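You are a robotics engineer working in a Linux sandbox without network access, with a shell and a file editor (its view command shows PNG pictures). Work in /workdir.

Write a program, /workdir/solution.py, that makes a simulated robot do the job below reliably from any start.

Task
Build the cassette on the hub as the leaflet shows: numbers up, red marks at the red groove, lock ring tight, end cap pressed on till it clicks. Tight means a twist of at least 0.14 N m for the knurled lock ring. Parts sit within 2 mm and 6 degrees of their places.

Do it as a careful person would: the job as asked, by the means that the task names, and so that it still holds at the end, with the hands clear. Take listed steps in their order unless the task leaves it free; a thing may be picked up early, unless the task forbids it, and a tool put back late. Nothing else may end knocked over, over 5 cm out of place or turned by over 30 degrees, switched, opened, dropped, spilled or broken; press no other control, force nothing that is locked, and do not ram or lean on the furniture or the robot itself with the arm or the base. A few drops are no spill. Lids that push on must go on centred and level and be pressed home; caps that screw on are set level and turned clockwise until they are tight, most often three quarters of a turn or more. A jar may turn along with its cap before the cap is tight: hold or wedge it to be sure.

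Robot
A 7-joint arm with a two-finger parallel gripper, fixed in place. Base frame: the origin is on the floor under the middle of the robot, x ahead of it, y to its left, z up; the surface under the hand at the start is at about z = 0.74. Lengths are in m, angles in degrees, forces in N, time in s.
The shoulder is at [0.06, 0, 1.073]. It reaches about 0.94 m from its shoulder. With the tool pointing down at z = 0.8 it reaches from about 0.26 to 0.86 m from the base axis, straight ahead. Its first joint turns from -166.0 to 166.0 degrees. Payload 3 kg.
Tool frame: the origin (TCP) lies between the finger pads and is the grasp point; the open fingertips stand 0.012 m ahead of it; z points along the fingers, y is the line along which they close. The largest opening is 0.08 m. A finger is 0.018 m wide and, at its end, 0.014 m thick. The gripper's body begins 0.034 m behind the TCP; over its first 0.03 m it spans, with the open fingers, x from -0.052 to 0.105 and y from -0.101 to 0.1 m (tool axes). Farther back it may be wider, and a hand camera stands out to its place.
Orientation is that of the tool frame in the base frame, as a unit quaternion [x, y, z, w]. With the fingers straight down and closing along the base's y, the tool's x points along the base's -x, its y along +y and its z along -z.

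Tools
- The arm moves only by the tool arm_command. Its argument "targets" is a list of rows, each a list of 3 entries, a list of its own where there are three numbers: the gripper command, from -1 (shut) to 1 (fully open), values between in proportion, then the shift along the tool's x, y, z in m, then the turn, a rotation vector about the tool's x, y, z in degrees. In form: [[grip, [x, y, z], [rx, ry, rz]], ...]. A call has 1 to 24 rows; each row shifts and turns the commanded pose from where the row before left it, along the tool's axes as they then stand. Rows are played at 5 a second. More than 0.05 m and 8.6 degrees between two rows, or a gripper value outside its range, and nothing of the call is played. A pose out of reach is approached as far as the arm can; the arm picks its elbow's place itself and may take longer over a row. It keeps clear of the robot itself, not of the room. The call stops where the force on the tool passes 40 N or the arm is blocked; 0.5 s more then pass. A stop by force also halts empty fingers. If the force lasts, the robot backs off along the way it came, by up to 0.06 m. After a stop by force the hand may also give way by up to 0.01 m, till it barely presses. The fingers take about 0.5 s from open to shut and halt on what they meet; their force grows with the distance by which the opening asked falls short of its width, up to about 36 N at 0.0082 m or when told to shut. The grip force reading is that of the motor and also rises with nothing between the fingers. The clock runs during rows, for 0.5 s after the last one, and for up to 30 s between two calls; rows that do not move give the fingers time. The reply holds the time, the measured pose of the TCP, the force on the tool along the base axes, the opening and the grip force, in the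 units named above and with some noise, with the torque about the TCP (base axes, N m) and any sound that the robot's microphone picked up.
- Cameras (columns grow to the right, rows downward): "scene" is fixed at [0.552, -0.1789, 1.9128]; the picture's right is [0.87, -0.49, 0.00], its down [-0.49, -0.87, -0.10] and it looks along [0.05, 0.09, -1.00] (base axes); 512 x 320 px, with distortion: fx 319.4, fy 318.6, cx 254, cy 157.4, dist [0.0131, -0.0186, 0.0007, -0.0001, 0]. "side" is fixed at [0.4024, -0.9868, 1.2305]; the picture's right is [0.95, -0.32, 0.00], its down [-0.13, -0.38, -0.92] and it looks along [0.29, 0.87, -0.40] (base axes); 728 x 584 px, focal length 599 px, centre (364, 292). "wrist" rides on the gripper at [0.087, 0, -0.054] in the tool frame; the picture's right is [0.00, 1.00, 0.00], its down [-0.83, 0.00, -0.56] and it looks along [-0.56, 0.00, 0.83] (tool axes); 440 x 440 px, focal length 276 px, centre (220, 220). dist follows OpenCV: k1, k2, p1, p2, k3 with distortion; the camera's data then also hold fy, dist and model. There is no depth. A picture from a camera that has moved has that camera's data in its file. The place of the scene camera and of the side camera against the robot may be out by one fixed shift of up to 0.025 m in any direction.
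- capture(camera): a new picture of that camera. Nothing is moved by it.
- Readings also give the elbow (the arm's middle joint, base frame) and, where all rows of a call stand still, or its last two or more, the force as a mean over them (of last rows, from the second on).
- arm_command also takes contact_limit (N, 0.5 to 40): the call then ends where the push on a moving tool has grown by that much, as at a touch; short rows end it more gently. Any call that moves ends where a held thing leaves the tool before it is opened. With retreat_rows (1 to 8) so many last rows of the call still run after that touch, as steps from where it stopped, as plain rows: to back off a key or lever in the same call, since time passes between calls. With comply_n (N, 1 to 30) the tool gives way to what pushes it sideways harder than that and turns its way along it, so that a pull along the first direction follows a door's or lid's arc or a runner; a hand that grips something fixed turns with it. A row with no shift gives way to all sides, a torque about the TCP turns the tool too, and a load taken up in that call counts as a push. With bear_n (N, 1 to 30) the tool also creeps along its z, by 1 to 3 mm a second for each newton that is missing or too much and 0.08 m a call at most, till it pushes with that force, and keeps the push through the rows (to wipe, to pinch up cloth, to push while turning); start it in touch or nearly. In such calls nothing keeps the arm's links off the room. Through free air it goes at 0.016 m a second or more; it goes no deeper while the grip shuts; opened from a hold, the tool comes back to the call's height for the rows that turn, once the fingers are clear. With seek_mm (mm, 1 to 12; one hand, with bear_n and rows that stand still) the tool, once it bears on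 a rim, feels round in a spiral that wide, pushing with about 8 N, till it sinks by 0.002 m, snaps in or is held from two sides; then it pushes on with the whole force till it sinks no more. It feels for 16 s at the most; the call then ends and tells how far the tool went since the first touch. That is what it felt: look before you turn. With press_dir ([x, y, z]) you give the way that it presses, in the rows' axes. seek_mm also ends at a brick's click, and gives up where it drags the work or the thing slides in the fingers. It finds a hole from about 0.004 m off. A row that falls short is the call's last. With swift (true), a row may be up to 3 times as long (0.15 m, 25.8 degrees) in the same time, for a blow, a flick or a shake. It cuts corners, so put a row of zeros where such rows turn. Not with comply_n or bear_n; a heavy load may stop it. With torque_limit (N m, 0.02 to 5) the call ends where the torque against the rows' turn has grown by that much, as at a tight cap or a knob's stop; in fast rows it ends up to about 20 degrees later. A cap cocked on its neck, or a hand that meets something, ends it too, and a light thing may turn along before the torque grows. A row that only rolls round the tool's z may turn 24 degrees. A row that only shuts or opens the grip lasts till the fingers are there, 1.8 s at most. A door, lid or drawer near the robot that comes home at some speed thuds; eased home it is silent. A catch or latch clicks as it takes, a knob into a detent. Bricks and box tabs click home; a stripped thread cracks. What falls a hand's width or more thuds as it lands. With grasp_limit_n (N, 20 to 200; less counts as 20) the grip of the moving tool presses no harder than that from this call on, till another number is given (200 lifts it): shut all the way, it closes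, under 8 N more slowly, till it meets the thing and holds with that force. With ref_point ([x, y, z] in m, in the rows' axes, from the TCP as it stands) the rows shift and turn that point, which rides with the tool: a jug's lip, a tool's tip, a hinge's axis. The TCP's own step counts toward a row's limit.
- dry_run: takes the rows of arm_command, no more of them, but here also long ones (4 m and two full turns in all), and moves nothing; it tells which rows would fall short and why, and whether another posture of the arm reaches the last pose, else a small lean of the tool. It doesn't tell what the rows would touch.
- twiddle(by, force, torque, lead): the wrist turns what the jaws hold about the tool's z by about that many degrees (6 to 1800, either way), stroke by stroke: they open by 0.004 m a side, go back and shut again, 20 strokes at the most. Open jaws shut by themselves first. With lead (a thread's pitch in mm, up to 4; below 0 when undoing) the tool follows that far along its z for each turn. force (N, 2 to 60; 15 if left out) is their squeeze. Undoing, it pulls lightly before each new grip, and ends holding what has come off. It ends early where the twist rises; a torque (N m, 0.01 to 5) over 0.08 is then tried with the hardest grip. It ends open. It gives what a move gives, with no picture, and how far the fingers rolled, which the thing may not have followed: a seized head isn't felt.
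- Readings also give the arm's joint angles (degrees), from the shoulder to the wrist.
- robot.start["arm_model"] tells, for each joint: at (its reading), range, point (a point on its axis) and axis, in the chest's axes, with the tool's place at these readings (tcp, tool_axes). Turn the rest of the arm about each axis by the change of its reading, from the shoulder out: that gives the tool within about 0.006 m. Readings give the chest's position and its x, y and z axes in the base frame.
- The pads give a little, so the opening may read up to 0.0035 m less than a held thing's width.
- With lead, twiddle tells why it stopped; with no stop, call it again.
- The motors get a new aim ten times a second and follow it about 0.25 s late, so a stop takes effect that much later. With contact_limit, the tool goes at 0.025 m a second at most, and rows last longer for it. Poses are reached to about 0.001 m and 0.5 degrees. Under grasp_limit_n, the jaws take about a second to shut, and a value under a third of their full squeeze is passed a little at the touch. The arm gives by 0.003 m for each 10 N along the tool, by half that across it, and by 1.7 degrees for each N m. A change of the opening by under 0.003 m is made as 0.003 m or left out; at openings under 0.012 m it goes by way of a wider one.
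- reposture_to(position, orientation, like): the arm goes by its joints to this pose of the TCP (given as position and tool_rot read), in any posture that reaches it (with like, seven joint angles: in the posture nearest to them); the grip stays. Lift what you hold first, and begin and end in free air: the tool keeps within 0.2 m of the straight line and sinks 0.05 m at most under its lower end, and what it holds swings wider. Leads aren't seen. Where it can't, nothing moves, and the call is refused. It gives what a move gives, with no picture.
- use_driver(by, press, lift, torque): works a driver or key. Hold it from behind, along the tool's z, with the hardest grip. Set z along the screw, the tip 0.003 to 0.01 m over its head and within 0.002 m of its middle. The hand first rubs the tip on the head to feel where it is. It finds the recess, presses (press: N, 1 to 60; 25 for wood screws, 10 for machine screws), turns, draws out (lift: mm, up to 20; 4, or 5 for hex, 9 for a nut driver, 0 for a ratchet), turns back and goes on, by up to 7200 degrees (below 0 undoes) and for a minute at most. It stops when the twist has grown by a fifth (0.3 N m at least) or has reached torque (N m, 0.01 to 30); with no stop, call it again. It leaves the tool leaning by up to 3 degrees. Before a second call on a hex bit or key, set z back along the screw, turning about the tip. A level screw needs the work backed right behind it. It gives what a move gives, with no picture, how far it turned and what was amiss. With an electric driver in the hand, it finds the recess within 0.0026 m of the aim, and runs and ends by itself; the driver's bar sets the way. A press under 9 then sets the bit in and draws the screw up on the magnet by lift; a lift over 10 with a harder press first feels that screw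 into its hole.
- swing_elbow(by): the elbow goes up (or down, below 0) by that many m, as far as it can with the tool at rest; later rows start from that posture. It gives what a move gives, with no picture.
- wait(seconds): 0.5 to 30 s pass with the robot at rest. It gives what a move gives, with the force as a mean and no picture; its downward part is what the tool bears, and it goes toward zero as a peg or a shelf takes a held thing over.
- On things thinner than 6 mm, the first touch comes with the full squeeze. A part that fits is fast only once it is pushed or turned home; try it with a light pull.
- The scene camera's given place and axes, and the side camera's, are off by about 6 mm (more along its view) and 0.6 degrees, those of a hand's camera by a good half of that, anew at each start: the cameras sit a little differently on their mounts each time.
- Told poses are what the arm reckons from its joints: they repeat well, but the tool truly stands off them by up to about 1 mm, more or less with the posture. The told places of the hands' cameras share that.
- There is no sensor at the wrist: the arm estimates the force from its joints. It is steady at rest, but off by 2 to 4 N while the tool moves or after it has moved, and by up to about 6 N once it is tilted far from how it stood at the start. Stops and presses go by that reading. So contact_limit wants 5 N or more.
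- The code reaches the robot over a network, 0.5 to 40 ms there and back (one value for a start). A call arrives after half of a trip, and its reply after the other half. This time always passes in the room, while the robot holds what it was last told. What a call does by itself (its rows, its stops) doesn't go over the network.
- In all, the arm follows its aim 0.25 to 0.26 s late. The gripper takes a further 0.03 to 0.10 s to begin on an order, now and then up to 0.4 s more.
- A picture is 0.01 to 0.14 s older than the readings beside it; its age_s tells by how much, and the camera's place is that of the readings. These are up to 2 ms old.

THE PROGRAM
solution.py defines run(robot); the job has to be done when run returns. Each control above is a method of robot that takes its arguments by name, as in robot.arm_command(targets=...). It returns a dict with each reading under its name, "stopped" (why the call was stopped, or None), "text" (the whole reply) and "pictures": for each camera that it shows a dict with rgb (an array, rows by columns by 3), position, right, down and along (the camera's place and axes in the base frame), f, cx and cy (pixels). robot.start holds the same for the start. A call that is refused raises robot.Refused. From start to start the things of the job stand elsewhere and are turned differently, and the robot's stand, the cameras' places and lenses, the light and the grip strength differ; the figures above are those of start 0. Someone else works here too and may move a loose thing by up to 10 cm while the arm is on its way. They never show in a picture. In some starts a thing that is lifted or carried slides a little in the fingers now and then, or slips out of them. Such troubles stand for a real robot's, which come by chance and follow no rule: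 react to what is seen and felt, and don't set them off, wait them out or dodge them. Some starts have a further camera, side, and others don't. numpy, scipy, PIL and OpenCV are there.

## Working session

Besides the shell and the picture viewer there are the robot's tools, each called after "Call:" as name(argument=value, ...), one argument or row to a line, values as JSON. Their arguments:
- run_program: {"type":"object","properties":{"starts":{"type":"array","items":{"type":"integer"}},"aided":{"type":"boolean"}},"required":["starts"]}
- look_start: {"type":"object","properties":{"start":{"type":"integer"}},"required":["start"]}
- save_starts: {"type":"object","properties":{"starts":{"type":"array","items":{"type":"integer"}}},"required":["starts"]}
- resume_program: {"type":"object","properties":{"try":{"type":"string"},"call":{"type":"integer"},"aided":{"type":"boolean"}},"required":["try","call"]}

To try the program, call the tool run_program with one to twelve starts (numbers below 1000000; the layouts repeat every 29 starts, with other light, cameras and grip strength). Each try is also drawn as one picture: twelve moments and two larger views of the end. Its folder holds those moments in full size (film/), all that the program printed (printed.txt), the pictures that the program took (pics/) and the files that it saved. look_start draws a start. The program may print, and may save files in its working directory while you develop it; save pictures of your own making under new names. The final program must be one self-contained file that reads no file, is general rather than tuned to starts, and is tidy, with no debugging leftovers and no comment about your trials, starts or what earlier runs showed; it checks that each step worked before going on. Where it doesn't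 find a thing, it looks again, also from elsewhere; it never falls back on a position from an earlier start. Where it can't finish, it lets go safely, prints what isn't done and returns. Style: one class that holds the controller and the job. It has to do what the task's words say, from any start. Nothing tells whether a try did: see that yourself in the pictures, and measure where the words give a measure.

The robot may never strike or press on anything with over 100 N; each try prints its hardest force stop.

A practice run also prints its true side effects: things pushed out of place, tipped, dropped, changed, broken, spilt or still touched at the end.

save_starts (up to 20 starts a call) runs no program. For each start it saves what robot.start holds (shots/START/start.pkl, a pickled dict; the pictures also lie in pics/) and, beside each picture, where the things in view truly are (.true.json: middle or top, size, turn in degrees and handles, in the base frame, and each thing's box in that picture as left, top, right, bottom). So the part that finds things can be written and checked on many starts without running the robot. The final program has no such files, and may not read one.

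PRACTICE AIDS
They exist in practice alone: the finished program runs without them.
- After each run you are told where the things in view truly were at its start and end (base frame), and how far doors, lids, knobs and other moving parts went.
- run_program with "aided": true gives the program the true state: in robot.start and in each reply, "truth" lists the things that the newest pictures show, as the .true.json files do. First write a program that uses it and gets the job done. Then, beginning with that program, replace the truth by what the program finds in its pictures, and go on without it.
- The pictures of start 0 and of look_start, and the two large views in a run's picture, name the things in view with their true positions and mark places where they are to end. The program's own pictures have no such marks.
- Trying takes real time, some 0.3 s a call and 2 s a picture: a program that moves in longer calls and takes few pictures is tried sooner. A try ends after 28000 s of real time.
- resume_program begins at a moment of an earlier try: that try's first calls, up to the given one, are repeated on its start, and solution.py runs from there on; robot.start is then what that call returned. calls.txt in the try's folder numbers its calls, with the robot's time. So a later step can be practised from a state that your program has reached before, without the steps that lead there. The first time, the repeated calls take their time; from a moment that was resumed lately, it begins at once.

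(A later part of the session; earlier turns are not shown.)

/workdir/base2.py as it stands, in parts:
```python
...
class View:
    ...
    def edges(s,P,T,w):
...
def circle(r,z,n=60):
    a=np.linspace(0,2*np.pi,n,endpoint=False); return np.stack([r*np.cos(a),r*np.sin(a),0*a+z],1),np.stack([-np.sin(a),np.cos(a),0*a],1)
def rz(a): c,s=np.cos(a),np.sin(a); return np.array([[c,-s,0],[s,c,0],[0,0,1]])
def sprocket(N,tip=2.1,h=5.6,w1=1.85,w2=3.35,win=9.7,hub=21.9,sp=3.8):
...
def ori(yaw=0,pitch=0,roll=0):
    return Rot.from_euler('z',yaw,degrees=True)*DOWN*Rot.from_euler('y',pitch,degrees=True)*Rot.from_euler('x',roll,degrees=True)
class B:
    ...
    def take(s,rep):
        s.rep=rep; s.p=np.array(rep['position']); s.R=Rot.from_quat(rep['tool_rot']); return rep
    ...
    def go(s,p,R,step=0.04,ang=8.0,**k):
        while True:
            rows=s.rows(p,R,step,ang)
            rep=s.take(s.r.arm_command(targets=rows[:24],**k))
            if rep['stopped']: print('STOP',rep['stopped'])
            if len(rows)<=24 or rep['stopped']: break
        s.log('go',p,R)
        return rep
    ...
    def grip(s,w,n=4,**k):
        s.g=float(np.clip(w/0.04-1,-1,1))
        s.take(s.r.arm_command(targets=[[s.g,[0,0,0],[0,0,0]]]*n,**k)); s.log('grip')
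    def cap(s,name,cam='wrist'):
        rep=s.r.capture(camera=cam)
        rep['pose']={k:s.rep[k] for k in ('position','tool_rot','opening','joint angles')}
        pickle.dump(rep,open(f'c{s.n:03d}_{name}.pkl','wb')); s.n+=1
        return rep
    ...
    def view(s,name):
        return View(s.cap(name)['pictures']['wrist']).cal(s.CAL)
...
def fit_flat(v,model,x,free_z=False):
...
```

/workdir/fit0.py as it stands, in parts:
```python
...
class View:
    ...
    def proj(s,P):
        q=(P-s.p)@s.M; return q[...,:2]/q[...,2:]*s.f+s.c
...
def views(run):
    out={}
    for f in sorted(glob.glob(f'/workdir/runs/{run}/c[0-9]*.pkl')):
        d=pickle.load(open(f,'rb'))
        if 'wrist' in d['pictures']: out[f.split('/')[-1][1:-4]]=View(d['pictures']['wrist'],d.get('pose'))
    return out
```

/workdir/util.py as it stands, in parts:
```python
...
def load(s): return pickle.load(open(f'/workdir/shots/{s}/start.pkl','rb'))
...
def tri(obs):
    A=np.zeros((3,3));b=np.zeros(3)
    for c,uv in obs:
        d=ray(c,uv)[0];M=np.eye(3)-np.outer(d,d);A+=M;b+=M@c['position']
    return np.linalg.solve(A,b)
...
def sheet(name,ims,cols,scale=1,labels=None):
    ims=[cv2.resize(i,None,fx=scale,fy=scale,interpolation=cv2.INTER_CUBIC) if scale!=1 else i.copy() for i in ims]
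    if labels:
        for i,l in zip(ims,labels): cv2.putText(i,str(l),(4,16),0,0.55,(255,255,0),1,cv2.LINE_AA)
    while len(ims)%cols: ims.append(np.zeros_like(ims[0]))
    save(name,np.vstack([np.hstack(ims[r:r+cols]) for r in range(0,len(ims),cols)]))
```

Call:
run_program(
  starts=[0],
  aided=true,
)

```text
start 0: the program ran to its end; ended at 102 s after 75 calls; force stops 0; side effects: none; picture: runs/005_start0/film.png
truly, at the start (base frame, m): spoke guard middle [0.693, 0.269, 0.765], turned -95.0 degrees; gold shim middle [0.586, 0.198, 0.765], turned -95.0 degrees; thirty-two tooth sprocket middle [0.681, -0.313, 0.765], turned -108.0 degrees; black spacer middle [0.439, 0.071, 0.765], turned -95.0 degrees; twenty-nine tooth sprocket middle [0.688, 0.104, 0.765], turned -45.0 degrees; black spacer middle [0.446, 0.146, 0.765], turned -95.0 degrees; twenty-six tooth sprocket middle [0.741, -0.457, 0.765], turned -53.0 degrees; black spacer middle [0.447, -0.317, 0.765], turned -73.0 degrees; twenty-three tooth sprocket middle [0.542, 0.102, 0.765], turned -120.0 degrees; black spacer middle [0.469, -0.389, 0.765], turned -73.0 degrees; twenty tooth sprocket middle [0.624, -0.519, 0.765], turned -13.0 degrees; black spacer middle [0.491, -0.461, 0.765], turned -73.0 degrees; eighteen tooth sprocket middle [0.552, 0.312, 0.765], turned -65.0 degrees; black spacer middle [0.513, -0.532, 0.765], turned -73.0 degrees; sixteen tooth sprocket middle [0.538, -0.309, 0.765], turned -128.0 degrees; black spacer middle [0.459, 0.29, 0.765], turned -95.0 degrees
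truly, at the end (base frame, m): spoke guard middle [0.693, 0.269, 0.765], turned -95.0 degrees; gold shim middle [0.586, 0.198, 0.765], turned -95.0 degrees; thirty-two tooth sprocket middle [0.681, -0.313, 0.765], turned -108.0 degrees; black spacer middle [0.439, 0.071, 0.765], turned -95.0 degrees; twenty-nine tooth sprocket middle [0.688, 0.104, 0.765], turned -45.0 degrees; black spacer middle [0.446, 0.146, 0.765], turned -95.0 degrees; twenty-six tooth sprocket middle [0.741, -0.457, 0.765], turned -53.0 degrees; black spacer middle [0.447, -0.317, 0.765], turned -73.0 degrees; twenty-three tooth sprocket middle [0.542, 0.102, 0.765], turned -120.0 degrees; black spacer middle [0.469, -0.389, 0.765], turned -73.0 degrees; twenty tooth sprocket middle [0.624, -0.519, 0.765], turned -13.0 degrees; black spacer middle [0.491, -0.46, 0.765], turned -73.0 degrees; eighteen tooth sprocket middle [0.553, 0.312, 0.765], turned -65.0 degrees; black spacer middle [0.513, -0.532, 0.765], turned -73.0 degrees; sixteen tooth sprocket middle [0.539, -0.309, 0.765], turned -127.0 degrees; black spacer middle [0.459, 0.29, 0.765], turned -95.0 degrees
0.5529, 0.3122, 0.7706]  F [1.0, -0.2, -1.0] T [0.13, 0.02, 0.18] op 0.0799 0.0 [16.7, 36.4, 14.5, 117.7, -18.7, 28.0, 30.4]
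go t 80.3 [0.5524, 0.3112, 0.7708] err [-0.3 -0.8 -0.2] 0.19 F [-0.5, -0.4, 0.1] T [0.1, -0.03, 0.13] op 0.0799 0.1 [15.6, 36.5, 15.5, 117.8, -20.0, 28.1, 25.8]
grip t 82.7 [0.5529, 0.3116, 0.7708]  F [-1.0, -0.8, 1.8] T [0.14, -0.12, 0.13] op 0.076 17.4 [15.7, 36.5, 15.5, 117.7, -19.9, 28.2, 25.8]
N 18 rel -94.6 open 0.076 17.4
grip t 84.2 [0.5529, 0.3116, 0.7709]  F [-0.9, -0.8, 1.7] T [0.15, -0.11, 0.13] op 0.0799 0.0 [15.7, 36.5, 15.5, 117.7, -19.9, 28.2, 25.8]
go t 85.0 [0.5525, 0.3125, 0.7709] err [-0.2  0.5 -0.1] 0.18 F [-0.7, 0.1, -0.5] T [0.1, -0.1, 0.14] op 0.0799 0.1 [14.5, 36.8, 16.7, 117.5, -20.7, 28.6, 21.2]
grip t 86.9 [0.5526, 0.3122, 0.7708]  F [-0.7, -0.2, -0.1] T [0.12, -0.12, 0.16] op 0.0761 17.8 [14.5, 36.8, 16.6, 117.5, -20.7, 28.5, 21.3]
N 18 rel -89.6 open 0.0761 17.8
grip t 88.3 [0.5526, 0.3122, 0.7708]  F [-0.6, -0.2, -0.1] T [0.12, -0.11, 0.15] op 0.0799 0.0 [14.5, 36.8, 16.6, 117.5, -20.7, 28.5, 21.3]
go t 89.0 [0.5527, 0.3122, 0.7714] err [0.  0.2 0.4] 0.19 F [-0.5, -0.2, 1.1] T [0.03, -0.08, 0.23] op 0.0799 0.1 [13.6, 36.9, 17.5, 117.5, -21.8, 28.8, 17.2]
grip t 91.0 [0.5527, 0.3122, 0.7713]  F [-0.8, 0.0, 1.2] T [0.02, -0.09, 0.24] op 0.0761 17.5 [13.6, 36.9, 17.5, 117.5, -21.8, 28.8, 17.2]
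N 18 rel -84.6 open 0.0761 17.5
grip t 92.3 [0.5527, 0.3122, 0.7714]  F [-0.7, -0.1, 1.2] T [0.01, -0.09, 0.24] op 0.0799 0.1 [13.6, 36.9, 17.5, 117.5, -21.8, 28.8, 17.2]
grip t 94.3 [0.5527, 0.3122, 0.7714]  F [-0.7, -0.1, 1.3] T [0.02, -0.09, 0.24] op 0.076 35.5 [13.6, 36.9, 17.5, 117.5, -21.8, 28.8, 17.2]
go t 95.8 [0.5518, 0.3116, 0.8195] err [-0.9 -0.4 -0.5] 0.19 F [-0.3, -0.2, 0.2] T [0.14, -0.08, 0.04] op 0.076 35.7 [11.5, 30.6, 20.3, 119.3, -18.6, 33.2, 15.1]
go t 97.5 [0.5537, 0.3123, 0.7728] err [1.  0.3 0.8] 0.34 F [-2.0, -0.1, 0.9] T [0.14, -0.4, 0.23] op 0.0758 35.8 [14.2, 36.6, 16.9, 117.5, -21.9, 28.7, 17.5]
grip t 99.0 [0.5537, 0.3122, 0.7728]  F [-0.4, -0.7, 0.7] T [0.17, -0.28, 0.23] op 0.0799 0.0 [14.1, 36.6, 17.0, 117.5, -22.1, 28.5, 17.3]
go t 100.4 [0.5516, 0.3119, 0.8002] err [-0.4 -0.1  0.2] 0.57 F [-0.4, 0.2, -0.4] T [0.19, -0.19, 0.06] op 0.0799 0.0 [18.8, 31.9, 12.9, 119.3, -13.2, 30.0, 41.7]
fit [0.5538 0.3127 0.766 ] 205.6 0.95
go t 102.1 [0.5521, 0.3137, 0.9994] err [ 0.1  1.7 -0.6] 0.50 F [-1.3, -1.1, 0.4] T [0.19, -0.24, -0.01] op 0.0799 0.1 [15.5, 11.0, 17.8, 115.9, -4.5, 54.0, 35.2]
```

```bash
cd /workdir; d=$(ls -d runs/* | tail -1); cut -c1-200 $d/printed.txt | grep -v "^grip"
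```

```text
repost [-28.   4.   0. 125.   0.  51. -28.] 0.0000 t 2.5 [0.5396, -0.2503, 1.0003] err [-0.4 -0.3  0.3] 0.11 F [0.2, -1.2, 0.8] T [0.36, -0.15, 0.12] op 0.0799 0.1 [-16.0, 3.6, -11.6, 125.2, 1.0, 51.3
clock: 2.5
position: [0.5396, -0.2503, 1.0003]
tool_rot: [0.001, 1.0, 0.0, 0.0]
ft_force: [0.2, -1.2, 0.8]
ft_torque: [0.36, -0.15, 0.12]
opening: 0.0799
finger_force: 0.1
joint angles: [-16.0, 3.6, -11.6, 125.2, 1.0, 51.3, -28.2]
elbow: [0.1518, -0.0441, 1.383]
chest position: [-0.0001, 0.0001, 1.073]
chest axes: [[1.0, -0.0001, 0.0], [0.0001, 1.0, 0.0], [0.0, 0.0, 1.0]]
go t 3.5 [0.5391, -0.3101, 0.9998] err [ 0.1 -0.1 -0.2] 0.11 F [-0.5, 0.3, 1.3] T [0.22, 0.01, 0.14] op 0.0799 0.0 [-19.3, 8.6, -14.0, 118.9, 2.7, 52.8, -34.8]
go t 5.0 [0.5399, -0.3102, 0.7998] err [ 0.9 -0.2 -0.2] 0.00 F [-0.5, 0.3, 0.8] T [0.18, -0.16, 0.06] op 0.0799 0.0 [-22.3, 30.4, -9.9, 121.7, 10.3, 28.7, -40.0]
fit [ 0.5398 -0.3095  0.766 ] 142.0 0.87
go t 6.7 [0.539, -0.3098, 0.7713] err [-0.8 -0.3  0.3] 0.36 F [-0.3, -1.0, 0.8] T [0.15, -0.04, 0.19] op 0.0799 0.1 [-15.3, 35.2, -16.1, 120.5, 20.1, 26.8, -6.6]
N 16 rel -92.0 open 0.0671 18.1
go t 11.4 [0.5399, -0.309, 0.7712] err [0.1 0.5 0.2] 0.27 F [-1.1, -1.3, -0.4] T [0.22, -0.15, 0.1] op 0.0799 0.0 [-16.7, 35.0, -14.7, 120.4, 19.2, 26.7, -11.2]
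N 16 rel -87.0 open 0.0671 17.9
go t 16.0 [0.5396, -0.3099, 0.7709] err [-0.2 -0.4 -0.1] 0.26 F [-0.7, -0.2, 0.9] T [0.15, -0.22, 0.13] op 0.0799 0.1 [-17.8, 34.9, -13.7, 120.5, 18.1, 26.5, -15.3]
N 16 rel -82.0 open 0.0662 17.7
go t 20.7 [0.5398, -0.3096, 0.7709] err [ 0.  -0.1 -0.1] 0.54 F [-0.6, -0.2, 0.4] T [0.21, -0.1, 0.03] op 0.0799 0.1 [-18.3, 34.8, -13.2, 120.6, 16.2, 26.3, -19.2]
N 16 rel -77.0 open 0.0666 18.0
go t 25.3 [0.5398, -0.3091, 0.7713] err [0.  0.4 0.3] 0.26 F [0.5, -0.6, 0.0] T [0.11, -0.11, 0.05] op 0.0796 0.1 [-20.0, 34.5, -11.7, 120.6, 15.8, 26.3, -23.7]
N 16 rel -72.0 open 0.0673 17.1
go t 30.2 [0.5395, -0.3098, 0.7712] err [-0.3 -0.3  0.2] 0.26 F [0.6, -0.3, 1.0] T [0.04, 0.02, 0.05] op 0.0799 0.0 [-20.5, 34.5, -11.2, 120.6, 14.0, 26.1, -27.3]
N 16 rel -67.0 open 0.067 17.4
go t 34.8 [0.5401, -0.3089, 0.7707] err [ 0.3  0.6 -0.3] 0.27 F [-0.7, 0.3, 1.3] T [-0.01, -0.22, -0.01] op 0.0799 0.0 [-21.9, 34.4, -9.8, 120.6, 13.0, 26.0, -32.0]
N 16 rel -62.0 open 0.0664 17.2
go t 39.5 [0.54, -0.3091, 0.7709] err [ 0.2  0.4 -0.1] 0.43 F [-0.7, -1.1, 0.2] T [0.22, -0.13, -0.01] op 0.0799 0.1 [-23.0, 34.2, -8.9, 120.7, 11.6, 25.9, -36.3]
N 16 rel -57.0 open 0.0666 18.0
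go t 44.1 [0.5394, -0.3098, 0.7709] err [-0.4 -0.3 -0.1] 0.26 F [-0.8, -0.4, 0.0] T [0.1, -0.14, -0.02] op 0.0796 0.2 [-24.0, 34.1, -8.1, 120.7, 10.5, 25.9, -40.0]
N 16 rel -52.0 open 0.067 17.5
go t 51.5 [0.54, -0.3094, 0.8206] err [0.2 0.1 0.6] 0.28 F [-1.5, -1.0, -1.0] T [0.27, -0.28, -0.01] op 0.0666 36.0 [-22.8, 27.5, -9.6, 122.2, 8.7, 30.9, -38.7]
go t 53.2 [0.5401, -0.3099, 0.772] err [ 0.3 -0.4  0. ] 0.43 F [0.1, -0.1, 1.5] T [0.15, -0.16, 0.15] op 0.0666 36.4 [-24.2, 34.0, -7.8, 120.9, 10.3, 25.5, -40.3]
go t 55.5 [0.5388, -0.3095, 0.8002] err [-0.2  0.5  0.2] 0.34 F [-1.4, -1.1, -1.0] T [0.3, -0.19, 0.04] op 0.0796 0.0 [-23.4, 30.0, -8.8, 122.1, 9.4, 28.3, -39.2]
fit [ 0.5402 -0.3095  0.766 ] 143.5 0.89
go t 57.1 [0.5398, -0.3108, 1.0001] err [ 0.8 -0.8  0.1] 0.36 F [-0.6, -1.7, 1.1] T [0.3, -0.15, 0.02] op 0.0796 0.1 [-20.9, 8.6, -12.5, 118.7, 2.4, 53.0, -34.9]
go t 61.0 [0.5541, 0.3124, 0.9993] err [ 2.1  0.4 -0.7] 0.47 F [0.3, -0.5, -0.1] T [0.31, -0.07, 0.03] op 0.0796 0.1 [13.8, 11.3, 19.2, 115.6, -4.5, 54.1, 35.4]
go t 62.6 [0.553, 0.311, 0.7999] err [ 1.  -1.  -0.1] 0.00 F [-0.6, 0.5, 0.1] T [0.08, -0.24, 0.16] op 0.0796 0.0 [18.3, 32.1, 13.3, 119.1, -14.1, 30.2, 41.9]
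fit [0.5527 0.312  0.766 ] 204.6 0.95
go t 63.5 [0.5526, 0.3128, 0.7706] err [-0.1  0.8 -0.4] 0.00 F [-1.1, -0.8, 1.8] T [0.22, -0.14, 0.11] op 0.0796 0.0 [19.5, 36.0, 12.0, 117.8, -15.3, 27.5, 42.9]
N 18 rel -114.6 open 0.0758 17.5
go t 67.8 [0.5526, 0.312, 0.7715] err [-0.1 -0.   0.5] 0.19 F [-1.4, 0.0, 0.8] T [0.41, -0.15, 0.12] op 0.0799 0.1 [18.5, 36.0, 12.9, 117.8, -16.4, 27.8, 38.7]
N 18 rel -109.6 open 0.0752 17.5
go t 71.8 [0.5529, 0.3118, 0.771] err [ 0.2 -0.2  0. ] 0.15 F [-0.5, -1.2, 0.2] T [0.24, -0.11, 0.17] op 0.0799 0.2 [17.5, 36.3, 13.8, 117.7, -17.6, 28.0, 34.2]
N 18 rel -104.6 open 0.074 17.9
go t 76.1 [0.5528, 0.3123, 0.7702] err [ 0.1  0.3 -0.8] 0.32 F [0.2, -0.2, 0.0] T [0.15, -0.05, 0.2] op 0.0799 0.0 [16.7, 36.5, 14.5, 117.6, -18.7, 28.0, 30.4]
N 18 rel -99.6 open 0.0751 18.0
go t 80.3 [0.5524, 0.3112, 0.7708] err [-0.3 -0.8 -0.2] 0.19 F [-0.5, -0.4, 0.1] T [0.1, -0.03, 0.13] op 0.0799 0.1 [15.6, 36.5, 15.5, 117.8, -20.0, 28.1, 25.8]
N 18 rel -94.6 open 0.076 17.4
go t 85.0 [0.5525, 0.3125, 0.7709] err [-0.2  0.5 -0.1] 0.18 F [-0.7, 0.1, -0.5] T [0.1, -0.1, 0.14] op 0.0799 0.1 [14.5, 36.8, 16.7, 117.5, -20.7, 28.6, 21.2]
N 18 rel -89.6 open 0.0761 17.8
go t 89.0 [0.5527, 0.3122, 0.7714] err [0.  0.2 0.4] 0.19 F [-0.5, -0.2, 1.1] T [0.03, -0.08, 0.23] op 0.0799 0.1 [13.6, 36.9, 17.5, 117.5, -21.8, 28.8, 17.2]
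N 18 rel -84.6 open 0.0761 17.5
go t 95.8 [0.5518, 0.3116, 0.8195] err [-0.9 -0.4 -0.5] 0.19 F [-0.3, -0.2, 0.2] T [0.14, -0.08, 0.04] op 0.076 35.7 [11.5, 30.6, 20.3, 119.3, -18.6, 33.2, 15.1]
go t 97.5 [0.5537, 0.3123, 0.7728] err [1.  0.3 0.8] 0.34 F [-2.0, -0.1, 0.9] T [0.14, -0.4, 0.23] op 0.0758 35.8 [14.2, 36.6, 16.9, 117.5, -21.9, 28.7, 17.5]
go t 100.4 [0.5516, 0.3119, 0.8002] err [-0.4 -0.1  0.2] 0.57 F [-0.4, 0.2, -0.4] T [0.19, -0.19, 0.06] op 0.0799 0.0 [18.8, 31.9, 12.9, 119.3, -13.2, 30.0, 41.7]
fit [0.5538 0.3127 0.766 ] 205.6 0.95
go t 102.1 [0.5521, 0.3137, 0.9994] err [ 0.1  1.7 -0.6] 0.50 F [-1.3, -1.1, 0.4] T [0.19, -0.24, -0.01] op 0.0799 0.1 [15.5, 11.0, 17.8, 115.9, -4.5, 54.0, 35.2]
```

```bash
cd /workdir; cat > hub0.py <<'E'
from fit0 import *
V=views('004_start0'); K=[k for k in V if 'hub' in k and 'roll' not in k and not k.startswith('014')]
cal=np.load('cal0_0.npy')
def vw(k): v=V[k].cal(cal); return dict(position=v.p,right=v.M[:,0],down=v.M[:,1],along=v.M[:,2],f=v.f,cx=220,cy=220,rgb=v.rgb)
# hand-picked axle top centres
pk={'000_hubyaw':(97+268/4,150+535/4),'011_hubpitch':(110+248/4,120+275/4),'002_hubyaw':(115+266/4,200+542/4),'010_hubhi':(123+285/4,130+420/4)}
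top=tri([(vw(k),np.array(u)-0.5) for k,u in pk.items()]); print(top)
# vertical slices through the axis, facing the camera
ims=[]
for k in ['014_hubpitch','013_hubpitch','002_hubyaw']:
    v=V[k].cal(cal); d=top-v.p; d[2]=0; d/=np.linalg.norm(d); r=np.array([d[1],-d[0],0])
    g=np.arange(-350,350)*1e-4; Z=np.arange(9100,8100,-1)*1e-4
    P=np.array([top[0],top[1],0])+g[None,:,None]*r+Z[:,None,None]*np.array([0,0,1])
    uv=v.proj(P).astype(np.float32); im=cv2.remap(v.rgb,uv[...,0],uv[...,1],cv2.INTER_CUBIC); im=(255*(im/255.)**0.6).astype(np.uint8)
    im[::100,::5]=(255,255,0); im[::5,50::100]=(255,255,0); ims.append(im)
sheet('a',ims,3,0.9)
E
python3 hub0.py
```

```text
[ 0.6007 -0.1002  0.9051]
```

View /workdir/tmp/a.png

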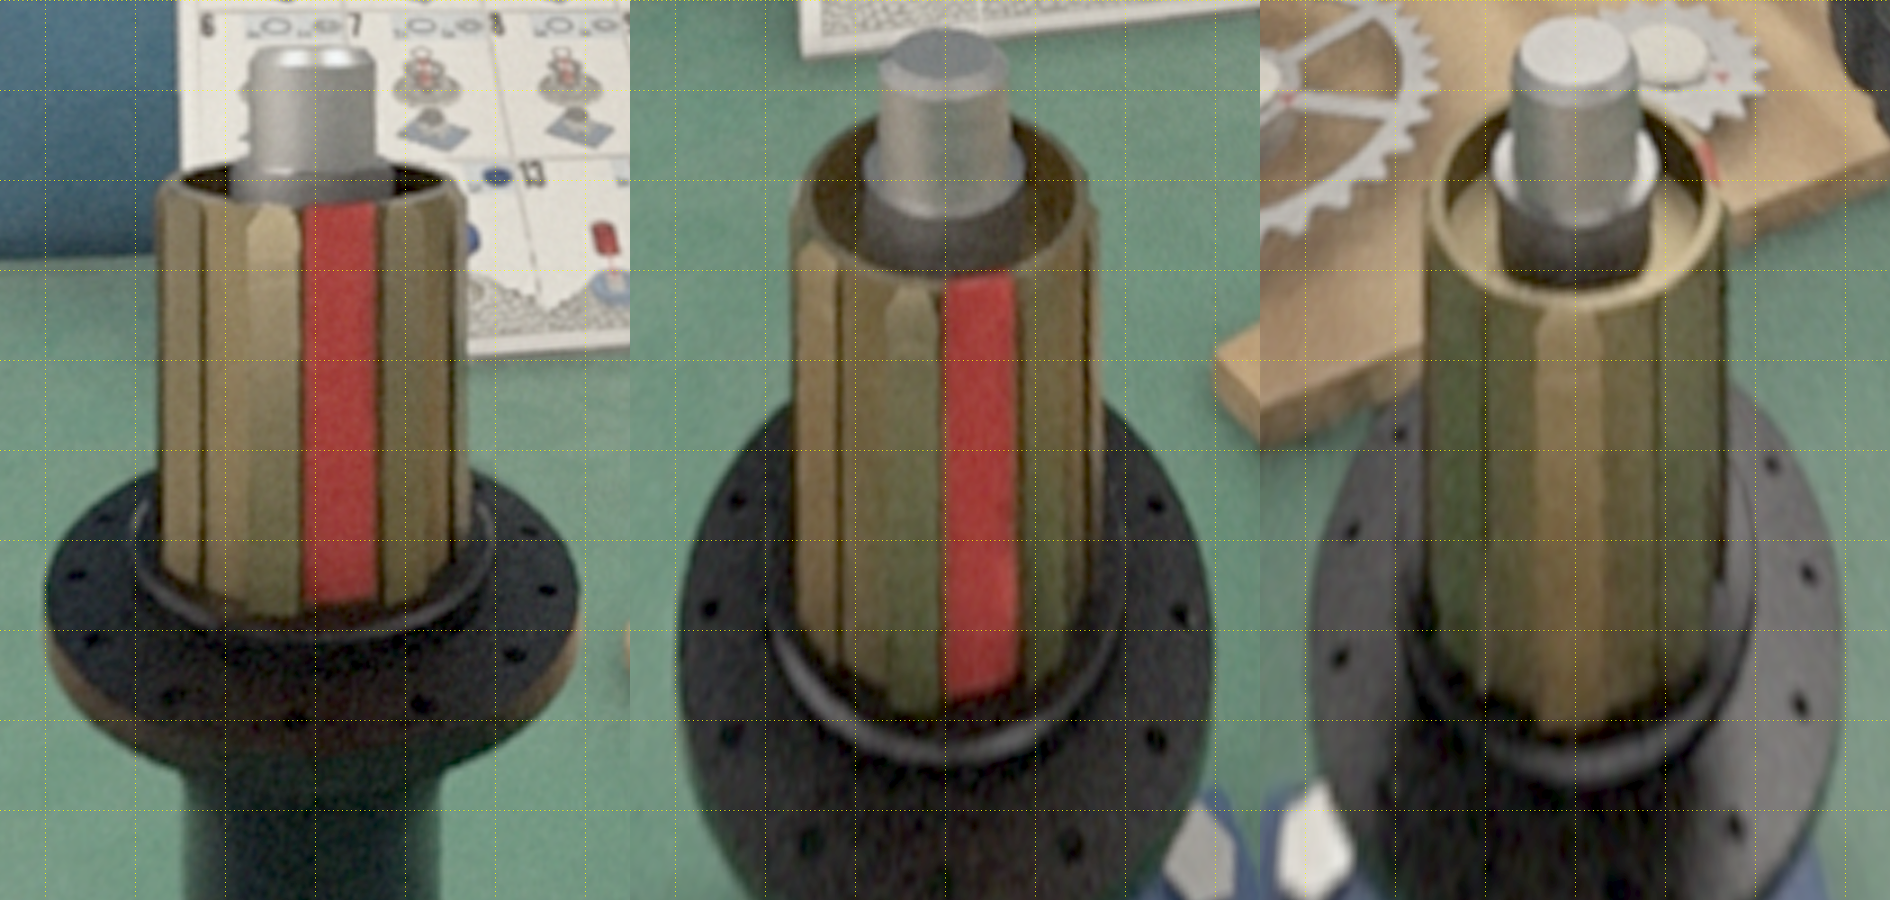

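```bash
cd /workdir; cat >> base2.py <<'E'
def guard_model():
    P,T=circle(0.0705,0,48); P=list(P*1e3);T=list(T)
    for i in range(6):
        M=rz(np.pi*i/3)
        for r in np.linspace(30,49,5):
            for sg in (1,-1): P.append(M@[r,sg*6.2,0]);T.append(M@[-sg,0,0])
        for r,aa in ((28.3,[22,30,38]),(51.3,np.linspace(14,46,6))):
            for a in aa:
                Q=M@rz(np.radians(a)); P.append(Q@[r,0,0]);T.append(Q@[0,1,0])
    return np.array(P)*1e-3,np.array(T,float)
def ring_model():
    a=circle(0.0215,0,48);b=circle(0.0178,0,48); return np.vstack([a[0],b[0]]),np.vstack([a[1],b[1]])
def model(n): return guard_model() if n=='guard' else ring_model() if n=='ring' else sprocket(n)
def fit6(v,model,R,p):
    P,T=model
    def pts(x): M=R@Rot.from_rotvec(x[3:]).as_matrix(); return P@M.T+p+x[:3],T@M.T
    x=np.zeros(6); best=None
    for a in np.radians(np.arange(-12,12.1,1.5)):
        y=np.r_[0,0,0,0,0,0]*1.; sc=v.edges(*pts(y),1.5)[2].sum()
        if best is None or sc>best[0]: best=sc,y
    for w in (5,4,3,2,1.5):
        e=v.edges(*pts(x),w)
        x=least_squares(lambda x:np.r_[((v.proj(pts(x)[0])-e[0])*e[1]).sum(1)*e[2],x[:3]*100,x[3:]*5],x,loss='cauchy',f_scale=0.4,x_scale=[1e-3]*3+[0.02]*3).x
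    print('in hand shift',(x[:3]*1e3).round(2),'turn',np.degrees(R@x[3:]).round(2),round(e[2].mean(),2))
    return R@Rot.from_rotvec(x[3:]).as_matrix(),p+x[:3]
def pick(b,n,xy,yaw,off,tyaw,pitch,w,dz):
    # off: TCP in the part's frame; tyaw: tool yaw relative to the mark
    m=model(n); yaw=np.radians(yaw); R=ori(np.degrees(yaw)+tyaw,pitch)
    p=np.r_[xy,0.766]+rz(yaw)@[*off,dz]
    b.go([p[0],p[1],0.97],b.R) ; b.go([p[0],p[1],0.97],R); b.grip(w,1); b.go(p+[0,0,0.025],R)
    x=fit_flat(b.view('hover%s'%n),m,[*xy,0.766,yaw])
    if n=='ring': x[3]=yaw
    R=ori(np.degrees(x[3])+tyaw,pitch); p=x[:3]+rz(x[3])@[*off,dz]
    b.go(p+[0,0,0.012],R); b.go(p,R,contact_limit=6)
    b.grip(0,3,grasp_limit_n=200); b.view('closed%s'%n)
    Rp=b.R.inv().as_matrix()@rz(x[3]); pp=b.R.inv().apply(x[:3]-b.p)
    b.go(p+[0,0,0.02],R,step=0.005); b.go([p[0],p[1],0.87],R,step=0.02)
    return m,Rp,pp
def inhand(b,m,Rp,pp,tag):
    v=b.view(tag); R,p=fit6(v,m,b.R.as_matrix()@Rp,b.p+b.R.apply(pp))
    return b.R.inv().as_matrix()@R,b.R.inv().apply(p-b.p)
HUB=np.array([0.6007,-0.1002,0.8895])
def place(b,m,Rp,pp,w,tag,yaw=180,depth=0.008,err=(0,0,0)):
    R=Rot.from_matrix(rz(np.radians(yaw+err[2]))@Rp.T); p=HUB-R.apply(pp)+[err[0],err[1],0]
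    b.go([b.p[0],b.p[1],0.97],b.R); b.go([p[0],p[1],0.97],R,step=0.03)
    Rp,pp=inhand(b,m,Rp,pp,'above'+tag)
    R=Rot.from_matrix(rz(np.radians(yaw+err[2]))@Rp.T); p=HUB-R.apply(pp)+[err[0],err[1],0]
    b.go(p+[0,0,0.006],R,step=0.02); b.go(p+[0,0,0.005],R); b.view('low'+tag)
    b.go(p-[0,0,depth],R,step=0.002,contact_limit=5); print('part z',(b.p+b.R.apply(pp)).round(4)); b.view('in'+tag)
    b.grip(w,3); print(b.rep['text'].split('\n')[-3:]); b.view('rel'+tag)
    b.go([p[0],p[1],0.94],R,step=0.02); b.view('after'+tag); b.cap('after'+tag,'side')
    print([(t['name'],t['centre'],t['yaw'],t['tilt'],t['foot_top_z']) for t in b.rep['truth'] if t['centre'][2]>0.8])
E
cat base2.py > solution.py; cat >> solution.py <<'E'
def run(robot):
    b=B(robot); b.model=robot.start['arm_model']
    h=pick(b,'guard',(0.693,0.269),175,(0,0),-180,0,0.063,0.007); place(b,*h,0.063,'guard')
    h=pick(b,'ring',(0.586,0.198),180,(0,0),-180,0,0.05,0.008); place(b,*h,0.05,'shim')
    h=pick(b,32,(0.682,-0.314),162,(0.037,0),-180,0,0.013,0.007); place(b,*h,0.013,'32')
    h=pick(b,'ring',(0.470,-0.390),180,(0,0),-180,0,0.05,0.008); place(b,*h,0.05,'sp')
    h=pick(b,29,(0.688,0.104),225,(0,0),-180,0,0.052,0.007); place(b,*h,0.052,'29')
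    m,Rp,pp=pick(b,23,(0.542,0.102),150,rz(np.radians(15))[:2,:2]@[0.0395,0],-165,0,0.08,0.005)
    inhand(b,m,Rp,pp,'23'); b.cap('23','side'); b.take(robot.wait(seconds=10)); inhand(b,m,Rp,pp,'23')
    place(b,m,Rp,pp,0.08,'23')
    m,Rp,pp=pick(b,20,(0.625,-0.520),257,rz(np.radians(-90))[:2,:2]@[0.025,0],-270,0,0.08,0.005)
    inhand(b,m,Rp,pp,'20'); b.cap('20','side'); b.take(robot.wait(seconds=10)); inhand(b,m,Rp,pp,'20')
    place(b,m,Rp,pp,0.08,'20')
E
```

```text
(no output)
```

Call:
run_program(
  starts=[0],
  aided=true,
)

```text
start 0: the program ran to its end; ended at 177 s after 176 calls; force stops 2, the hardest at 43 N; side effects: none; picture: runs/006_start0/film.png
truly, at the start (base frame, m): spoke guard middle [0.693, 0.269, 0.765], turned -95.0 degrees; gold shim middle [0.586, 0.198, 0.765], turned -95.0 degrees; thirty-two tooth sprocket middle [0.681, -0.313, 0.765], turned -108.0 degrees; black spacer middle [0.439, 0.071, 0.765], turned -95.0 degrees; twenty-nine tooth sprocket middle [0.688, 0.104, 0.765], turned -45.0 degrees; black spacer middle [0.446, 0.146, 0.765], turned -95.0 degrees; twenty-six tooth sprocket middle [0.741, -0.457, 0.765], turned -53.0 degrees; black spacer middle [0.447, -0.317, 0.765], turned -73.0 degrees; twenty-three tooth sprocket middle [0.542, 0.102, 0.765], turned -120.0 degrees; black spacer middle [0.469, -0.389, 0.765], turned -73.0 degrees; twenty tooth sprocket middle [0.624, -0.519, 0.765], turned -13.0 degrees; black spacer middle [0.491, -0.461, 0.765], turned -73.0 degrees; eighteen tooth sprocket middle [0.552, 0.312, 0.765], turned -65.0 degrees; black spacer middle [0.513, -0.532, 0.765], turned -73.0 degrees; sixteen tooth sprocket middle [0.538, -0.309, 0.765], turned -128.0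 degrees; black spacer middle [0.459, 0.29, 0.765], turned -95.0 degrees
truly, at the end (base frame, m): spoke guard middle [0.703, 0.27, 0.765], turned -94.0 degrees; gold shim middle [0.6, -0.101, 0.853], turned -100.0 degrees; thirty-two tooth sprocket middle [0.6, -0.095, 0.888], turned -101.0 degrees; black spacer middle [0.455, 0.064, 0.765], turned -94.0 degrees; twenty-nine tooth sprocket middle [0.604, -0.094, 0.892], turned -111.0 degrees; black spacer middle [0.459, 0.139, 0.765], turned -94.0 degrees; twenty-six tooth sprocket middle [0.741, -0.457, 0.765], turned -53.0 degrees; black spacer middle [0.447, -0.317, 0.765], turned -73.0 degrees; twenty-three tooth sprocket middle [0.562, 0.096, 0.767], turned -107.0 degrees; black spacer middle [0.601, -0.092, 0.888], turned -93.0 degrees; twenty tooth sprocket middle [0.652, -0.313, 0.765], turned 4.0 degrees; black spacer middle [0.491, -0.46, 0.765], turned -73.0 degrees; eighteen tooth sprocket middle [0.56, 0.308, 0.765], turned -63.0 degrees; black spacer middle [0.513, -0.532, 0.765], turned -73.0 degrees; sixteen tooth sprocket middle [0.538, -0.309, 0.765], turned -128.0 degrees; black spacer middle [0.468, 0.283, 0.765], turned -94.0 degrees
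rip t 152.0 [0.6009, -0.5133, 0.7702]  F [-0.8, -0.1, 0.3] T [0.23, -0.01, 0.02] op 0.0752 35.7 [-31.4, 60.6, -17.2, 71.4, 19.2, 50.8, -39.4]
go t 153.7 [0.6016, -0.5139, 0.7907] err [ 0.9  0.  -0.3] 0.20 F [-1.0, -0.9, -0.6] T [0.13, -0.14, 0.0] op 0.0725 35.7 [-31.2, 58.4, -17.5, 72.2, 18.7, 52.2, -39.2]
go t 155.2 [0.6, -0.514, 0.8708] err [-0.7 -0.1  0.8] 0.47 F [-1.7, -0.6, -0.5] T [0.24, -0.17, 0.06] op 0.0725 34.9 [-30.7, 50.4, -18.5, 74.1, 17.1, 58.3, -38.9]
in hand shift [ 1.8  -0.81 -2.19] turn [1.65 1.21 0.68] 0.27
in hand shift [ 1.63 -0.57 -0.32] turn [-3.38  0.11  0.27] 0.24
go t 167.4 [0.6001, -0.5136, 0.9704] err [0.2 0.5 0.4] 0.11 F [-0.5, 1.0, 0.2] T [0.07, -0.2, 0.08] op 0.0725 35.6 [-30.4, 43.5, -19.6, 71.0, 14.8, 68.0, -37.5]
go t 170.9 [0.5999, -0.0758, 0.9693] err [-1.4 -0.6 -0.7] 0.37 F [-1.2, -1.0, -0.4] T [0.37, -0.31, 0.05] op 0.0725 35.7 [14.4, 7.4, -22.6, 125.9, 3.8, 47.4, 79.0]
in hand shift [ 0.73  2.12 -0.25] turn [ 3.11 -2.49  1.47] 0.25
STOP stopped in row 4: the held thing left the tool; the commanded pose is now the measured one
go t 172.6 [0.6022, -0.0773, 0.9071] err [ 0.8 -0.1  8.4] 0.68 F [-1.3, -1.1, 0.7] T [0.19, -0.25, 0.04] op 0.0 26.6 [17.4, 15.7, -25.1, 125.9, 5.8, 41.9, 80.1]
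go t 173.3 [0.6017, -0.077, 0.9022] err [0.3 0.2 4.5] 0.39 F [-5.3, -0.5, 11.0] T [0.14, -0.26, 0.1] op 0.0 27.0 [17.6, 16.2, -25.2, 126.2, 5.4, 41.1, 80.6]
STOP stopped in row 3: the force on the tool changed by as much as was asked; the commanded pose now lies on the row's line, as far along as the tool got
go t 174.5 [0.6016, -0.0769, 0.9023] err [ 0.2  0.3 17.6] 0.23 F [-2.1, -0.5, 2.9] T [0.21, -0.23, 0.1] op 0.0 26.6 [17.6, 16.2, -25.1, 126.1, 5.4, 41.4, 80.6]
part z [ 0.601  -0.0999  0.8991]
grip t 176.1 [0.6009, -0.0771, 0.9022]  F [-1.7, -1.8, 0.9] T [0.28, -0.1, 0.04] op 0.0797 0.0 [17.6, 16.2, -25.1, 126.1, 5.4, 41.6, 80.7]
['chest position: [-0.0001, -0.0001, 1.0731]', 'chest axes: [[1.0, 0.0, 0.0], [0.0, 1.0, 0.0], [0.0, 0.0, 1.0]]', 'stops so far: 2, the hardest at 43 N']
go t 177.1 [0.6017, -0.0769, 0.9394] err [ 0.3  0.3 -0.6] 0.15 F [-1.0, -1.6, -0.6] T [0.35, -0.17, -0.13] op 0.0799 0.1 [18.3, 12.1, -26.1, 125.1, 2.8, 46.3, 82.2]
[('gold shim', [0.6, -0.101, 0.853], -100.0, 0, [0.852, 0.854]), ('thirty-two tooth sprocket', [0.6, -0.095, 0.888], -101.0, 29, [0.85, 0.926]), ('twenty-nine tooth sprocket', [0.604, -0.094, 0.892], -111.0, 27, [0.858, 0.927]), ('black spacer', [0.601, -0.092, 0.888], -93.0, 29, [0.877, 0.9])]
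```

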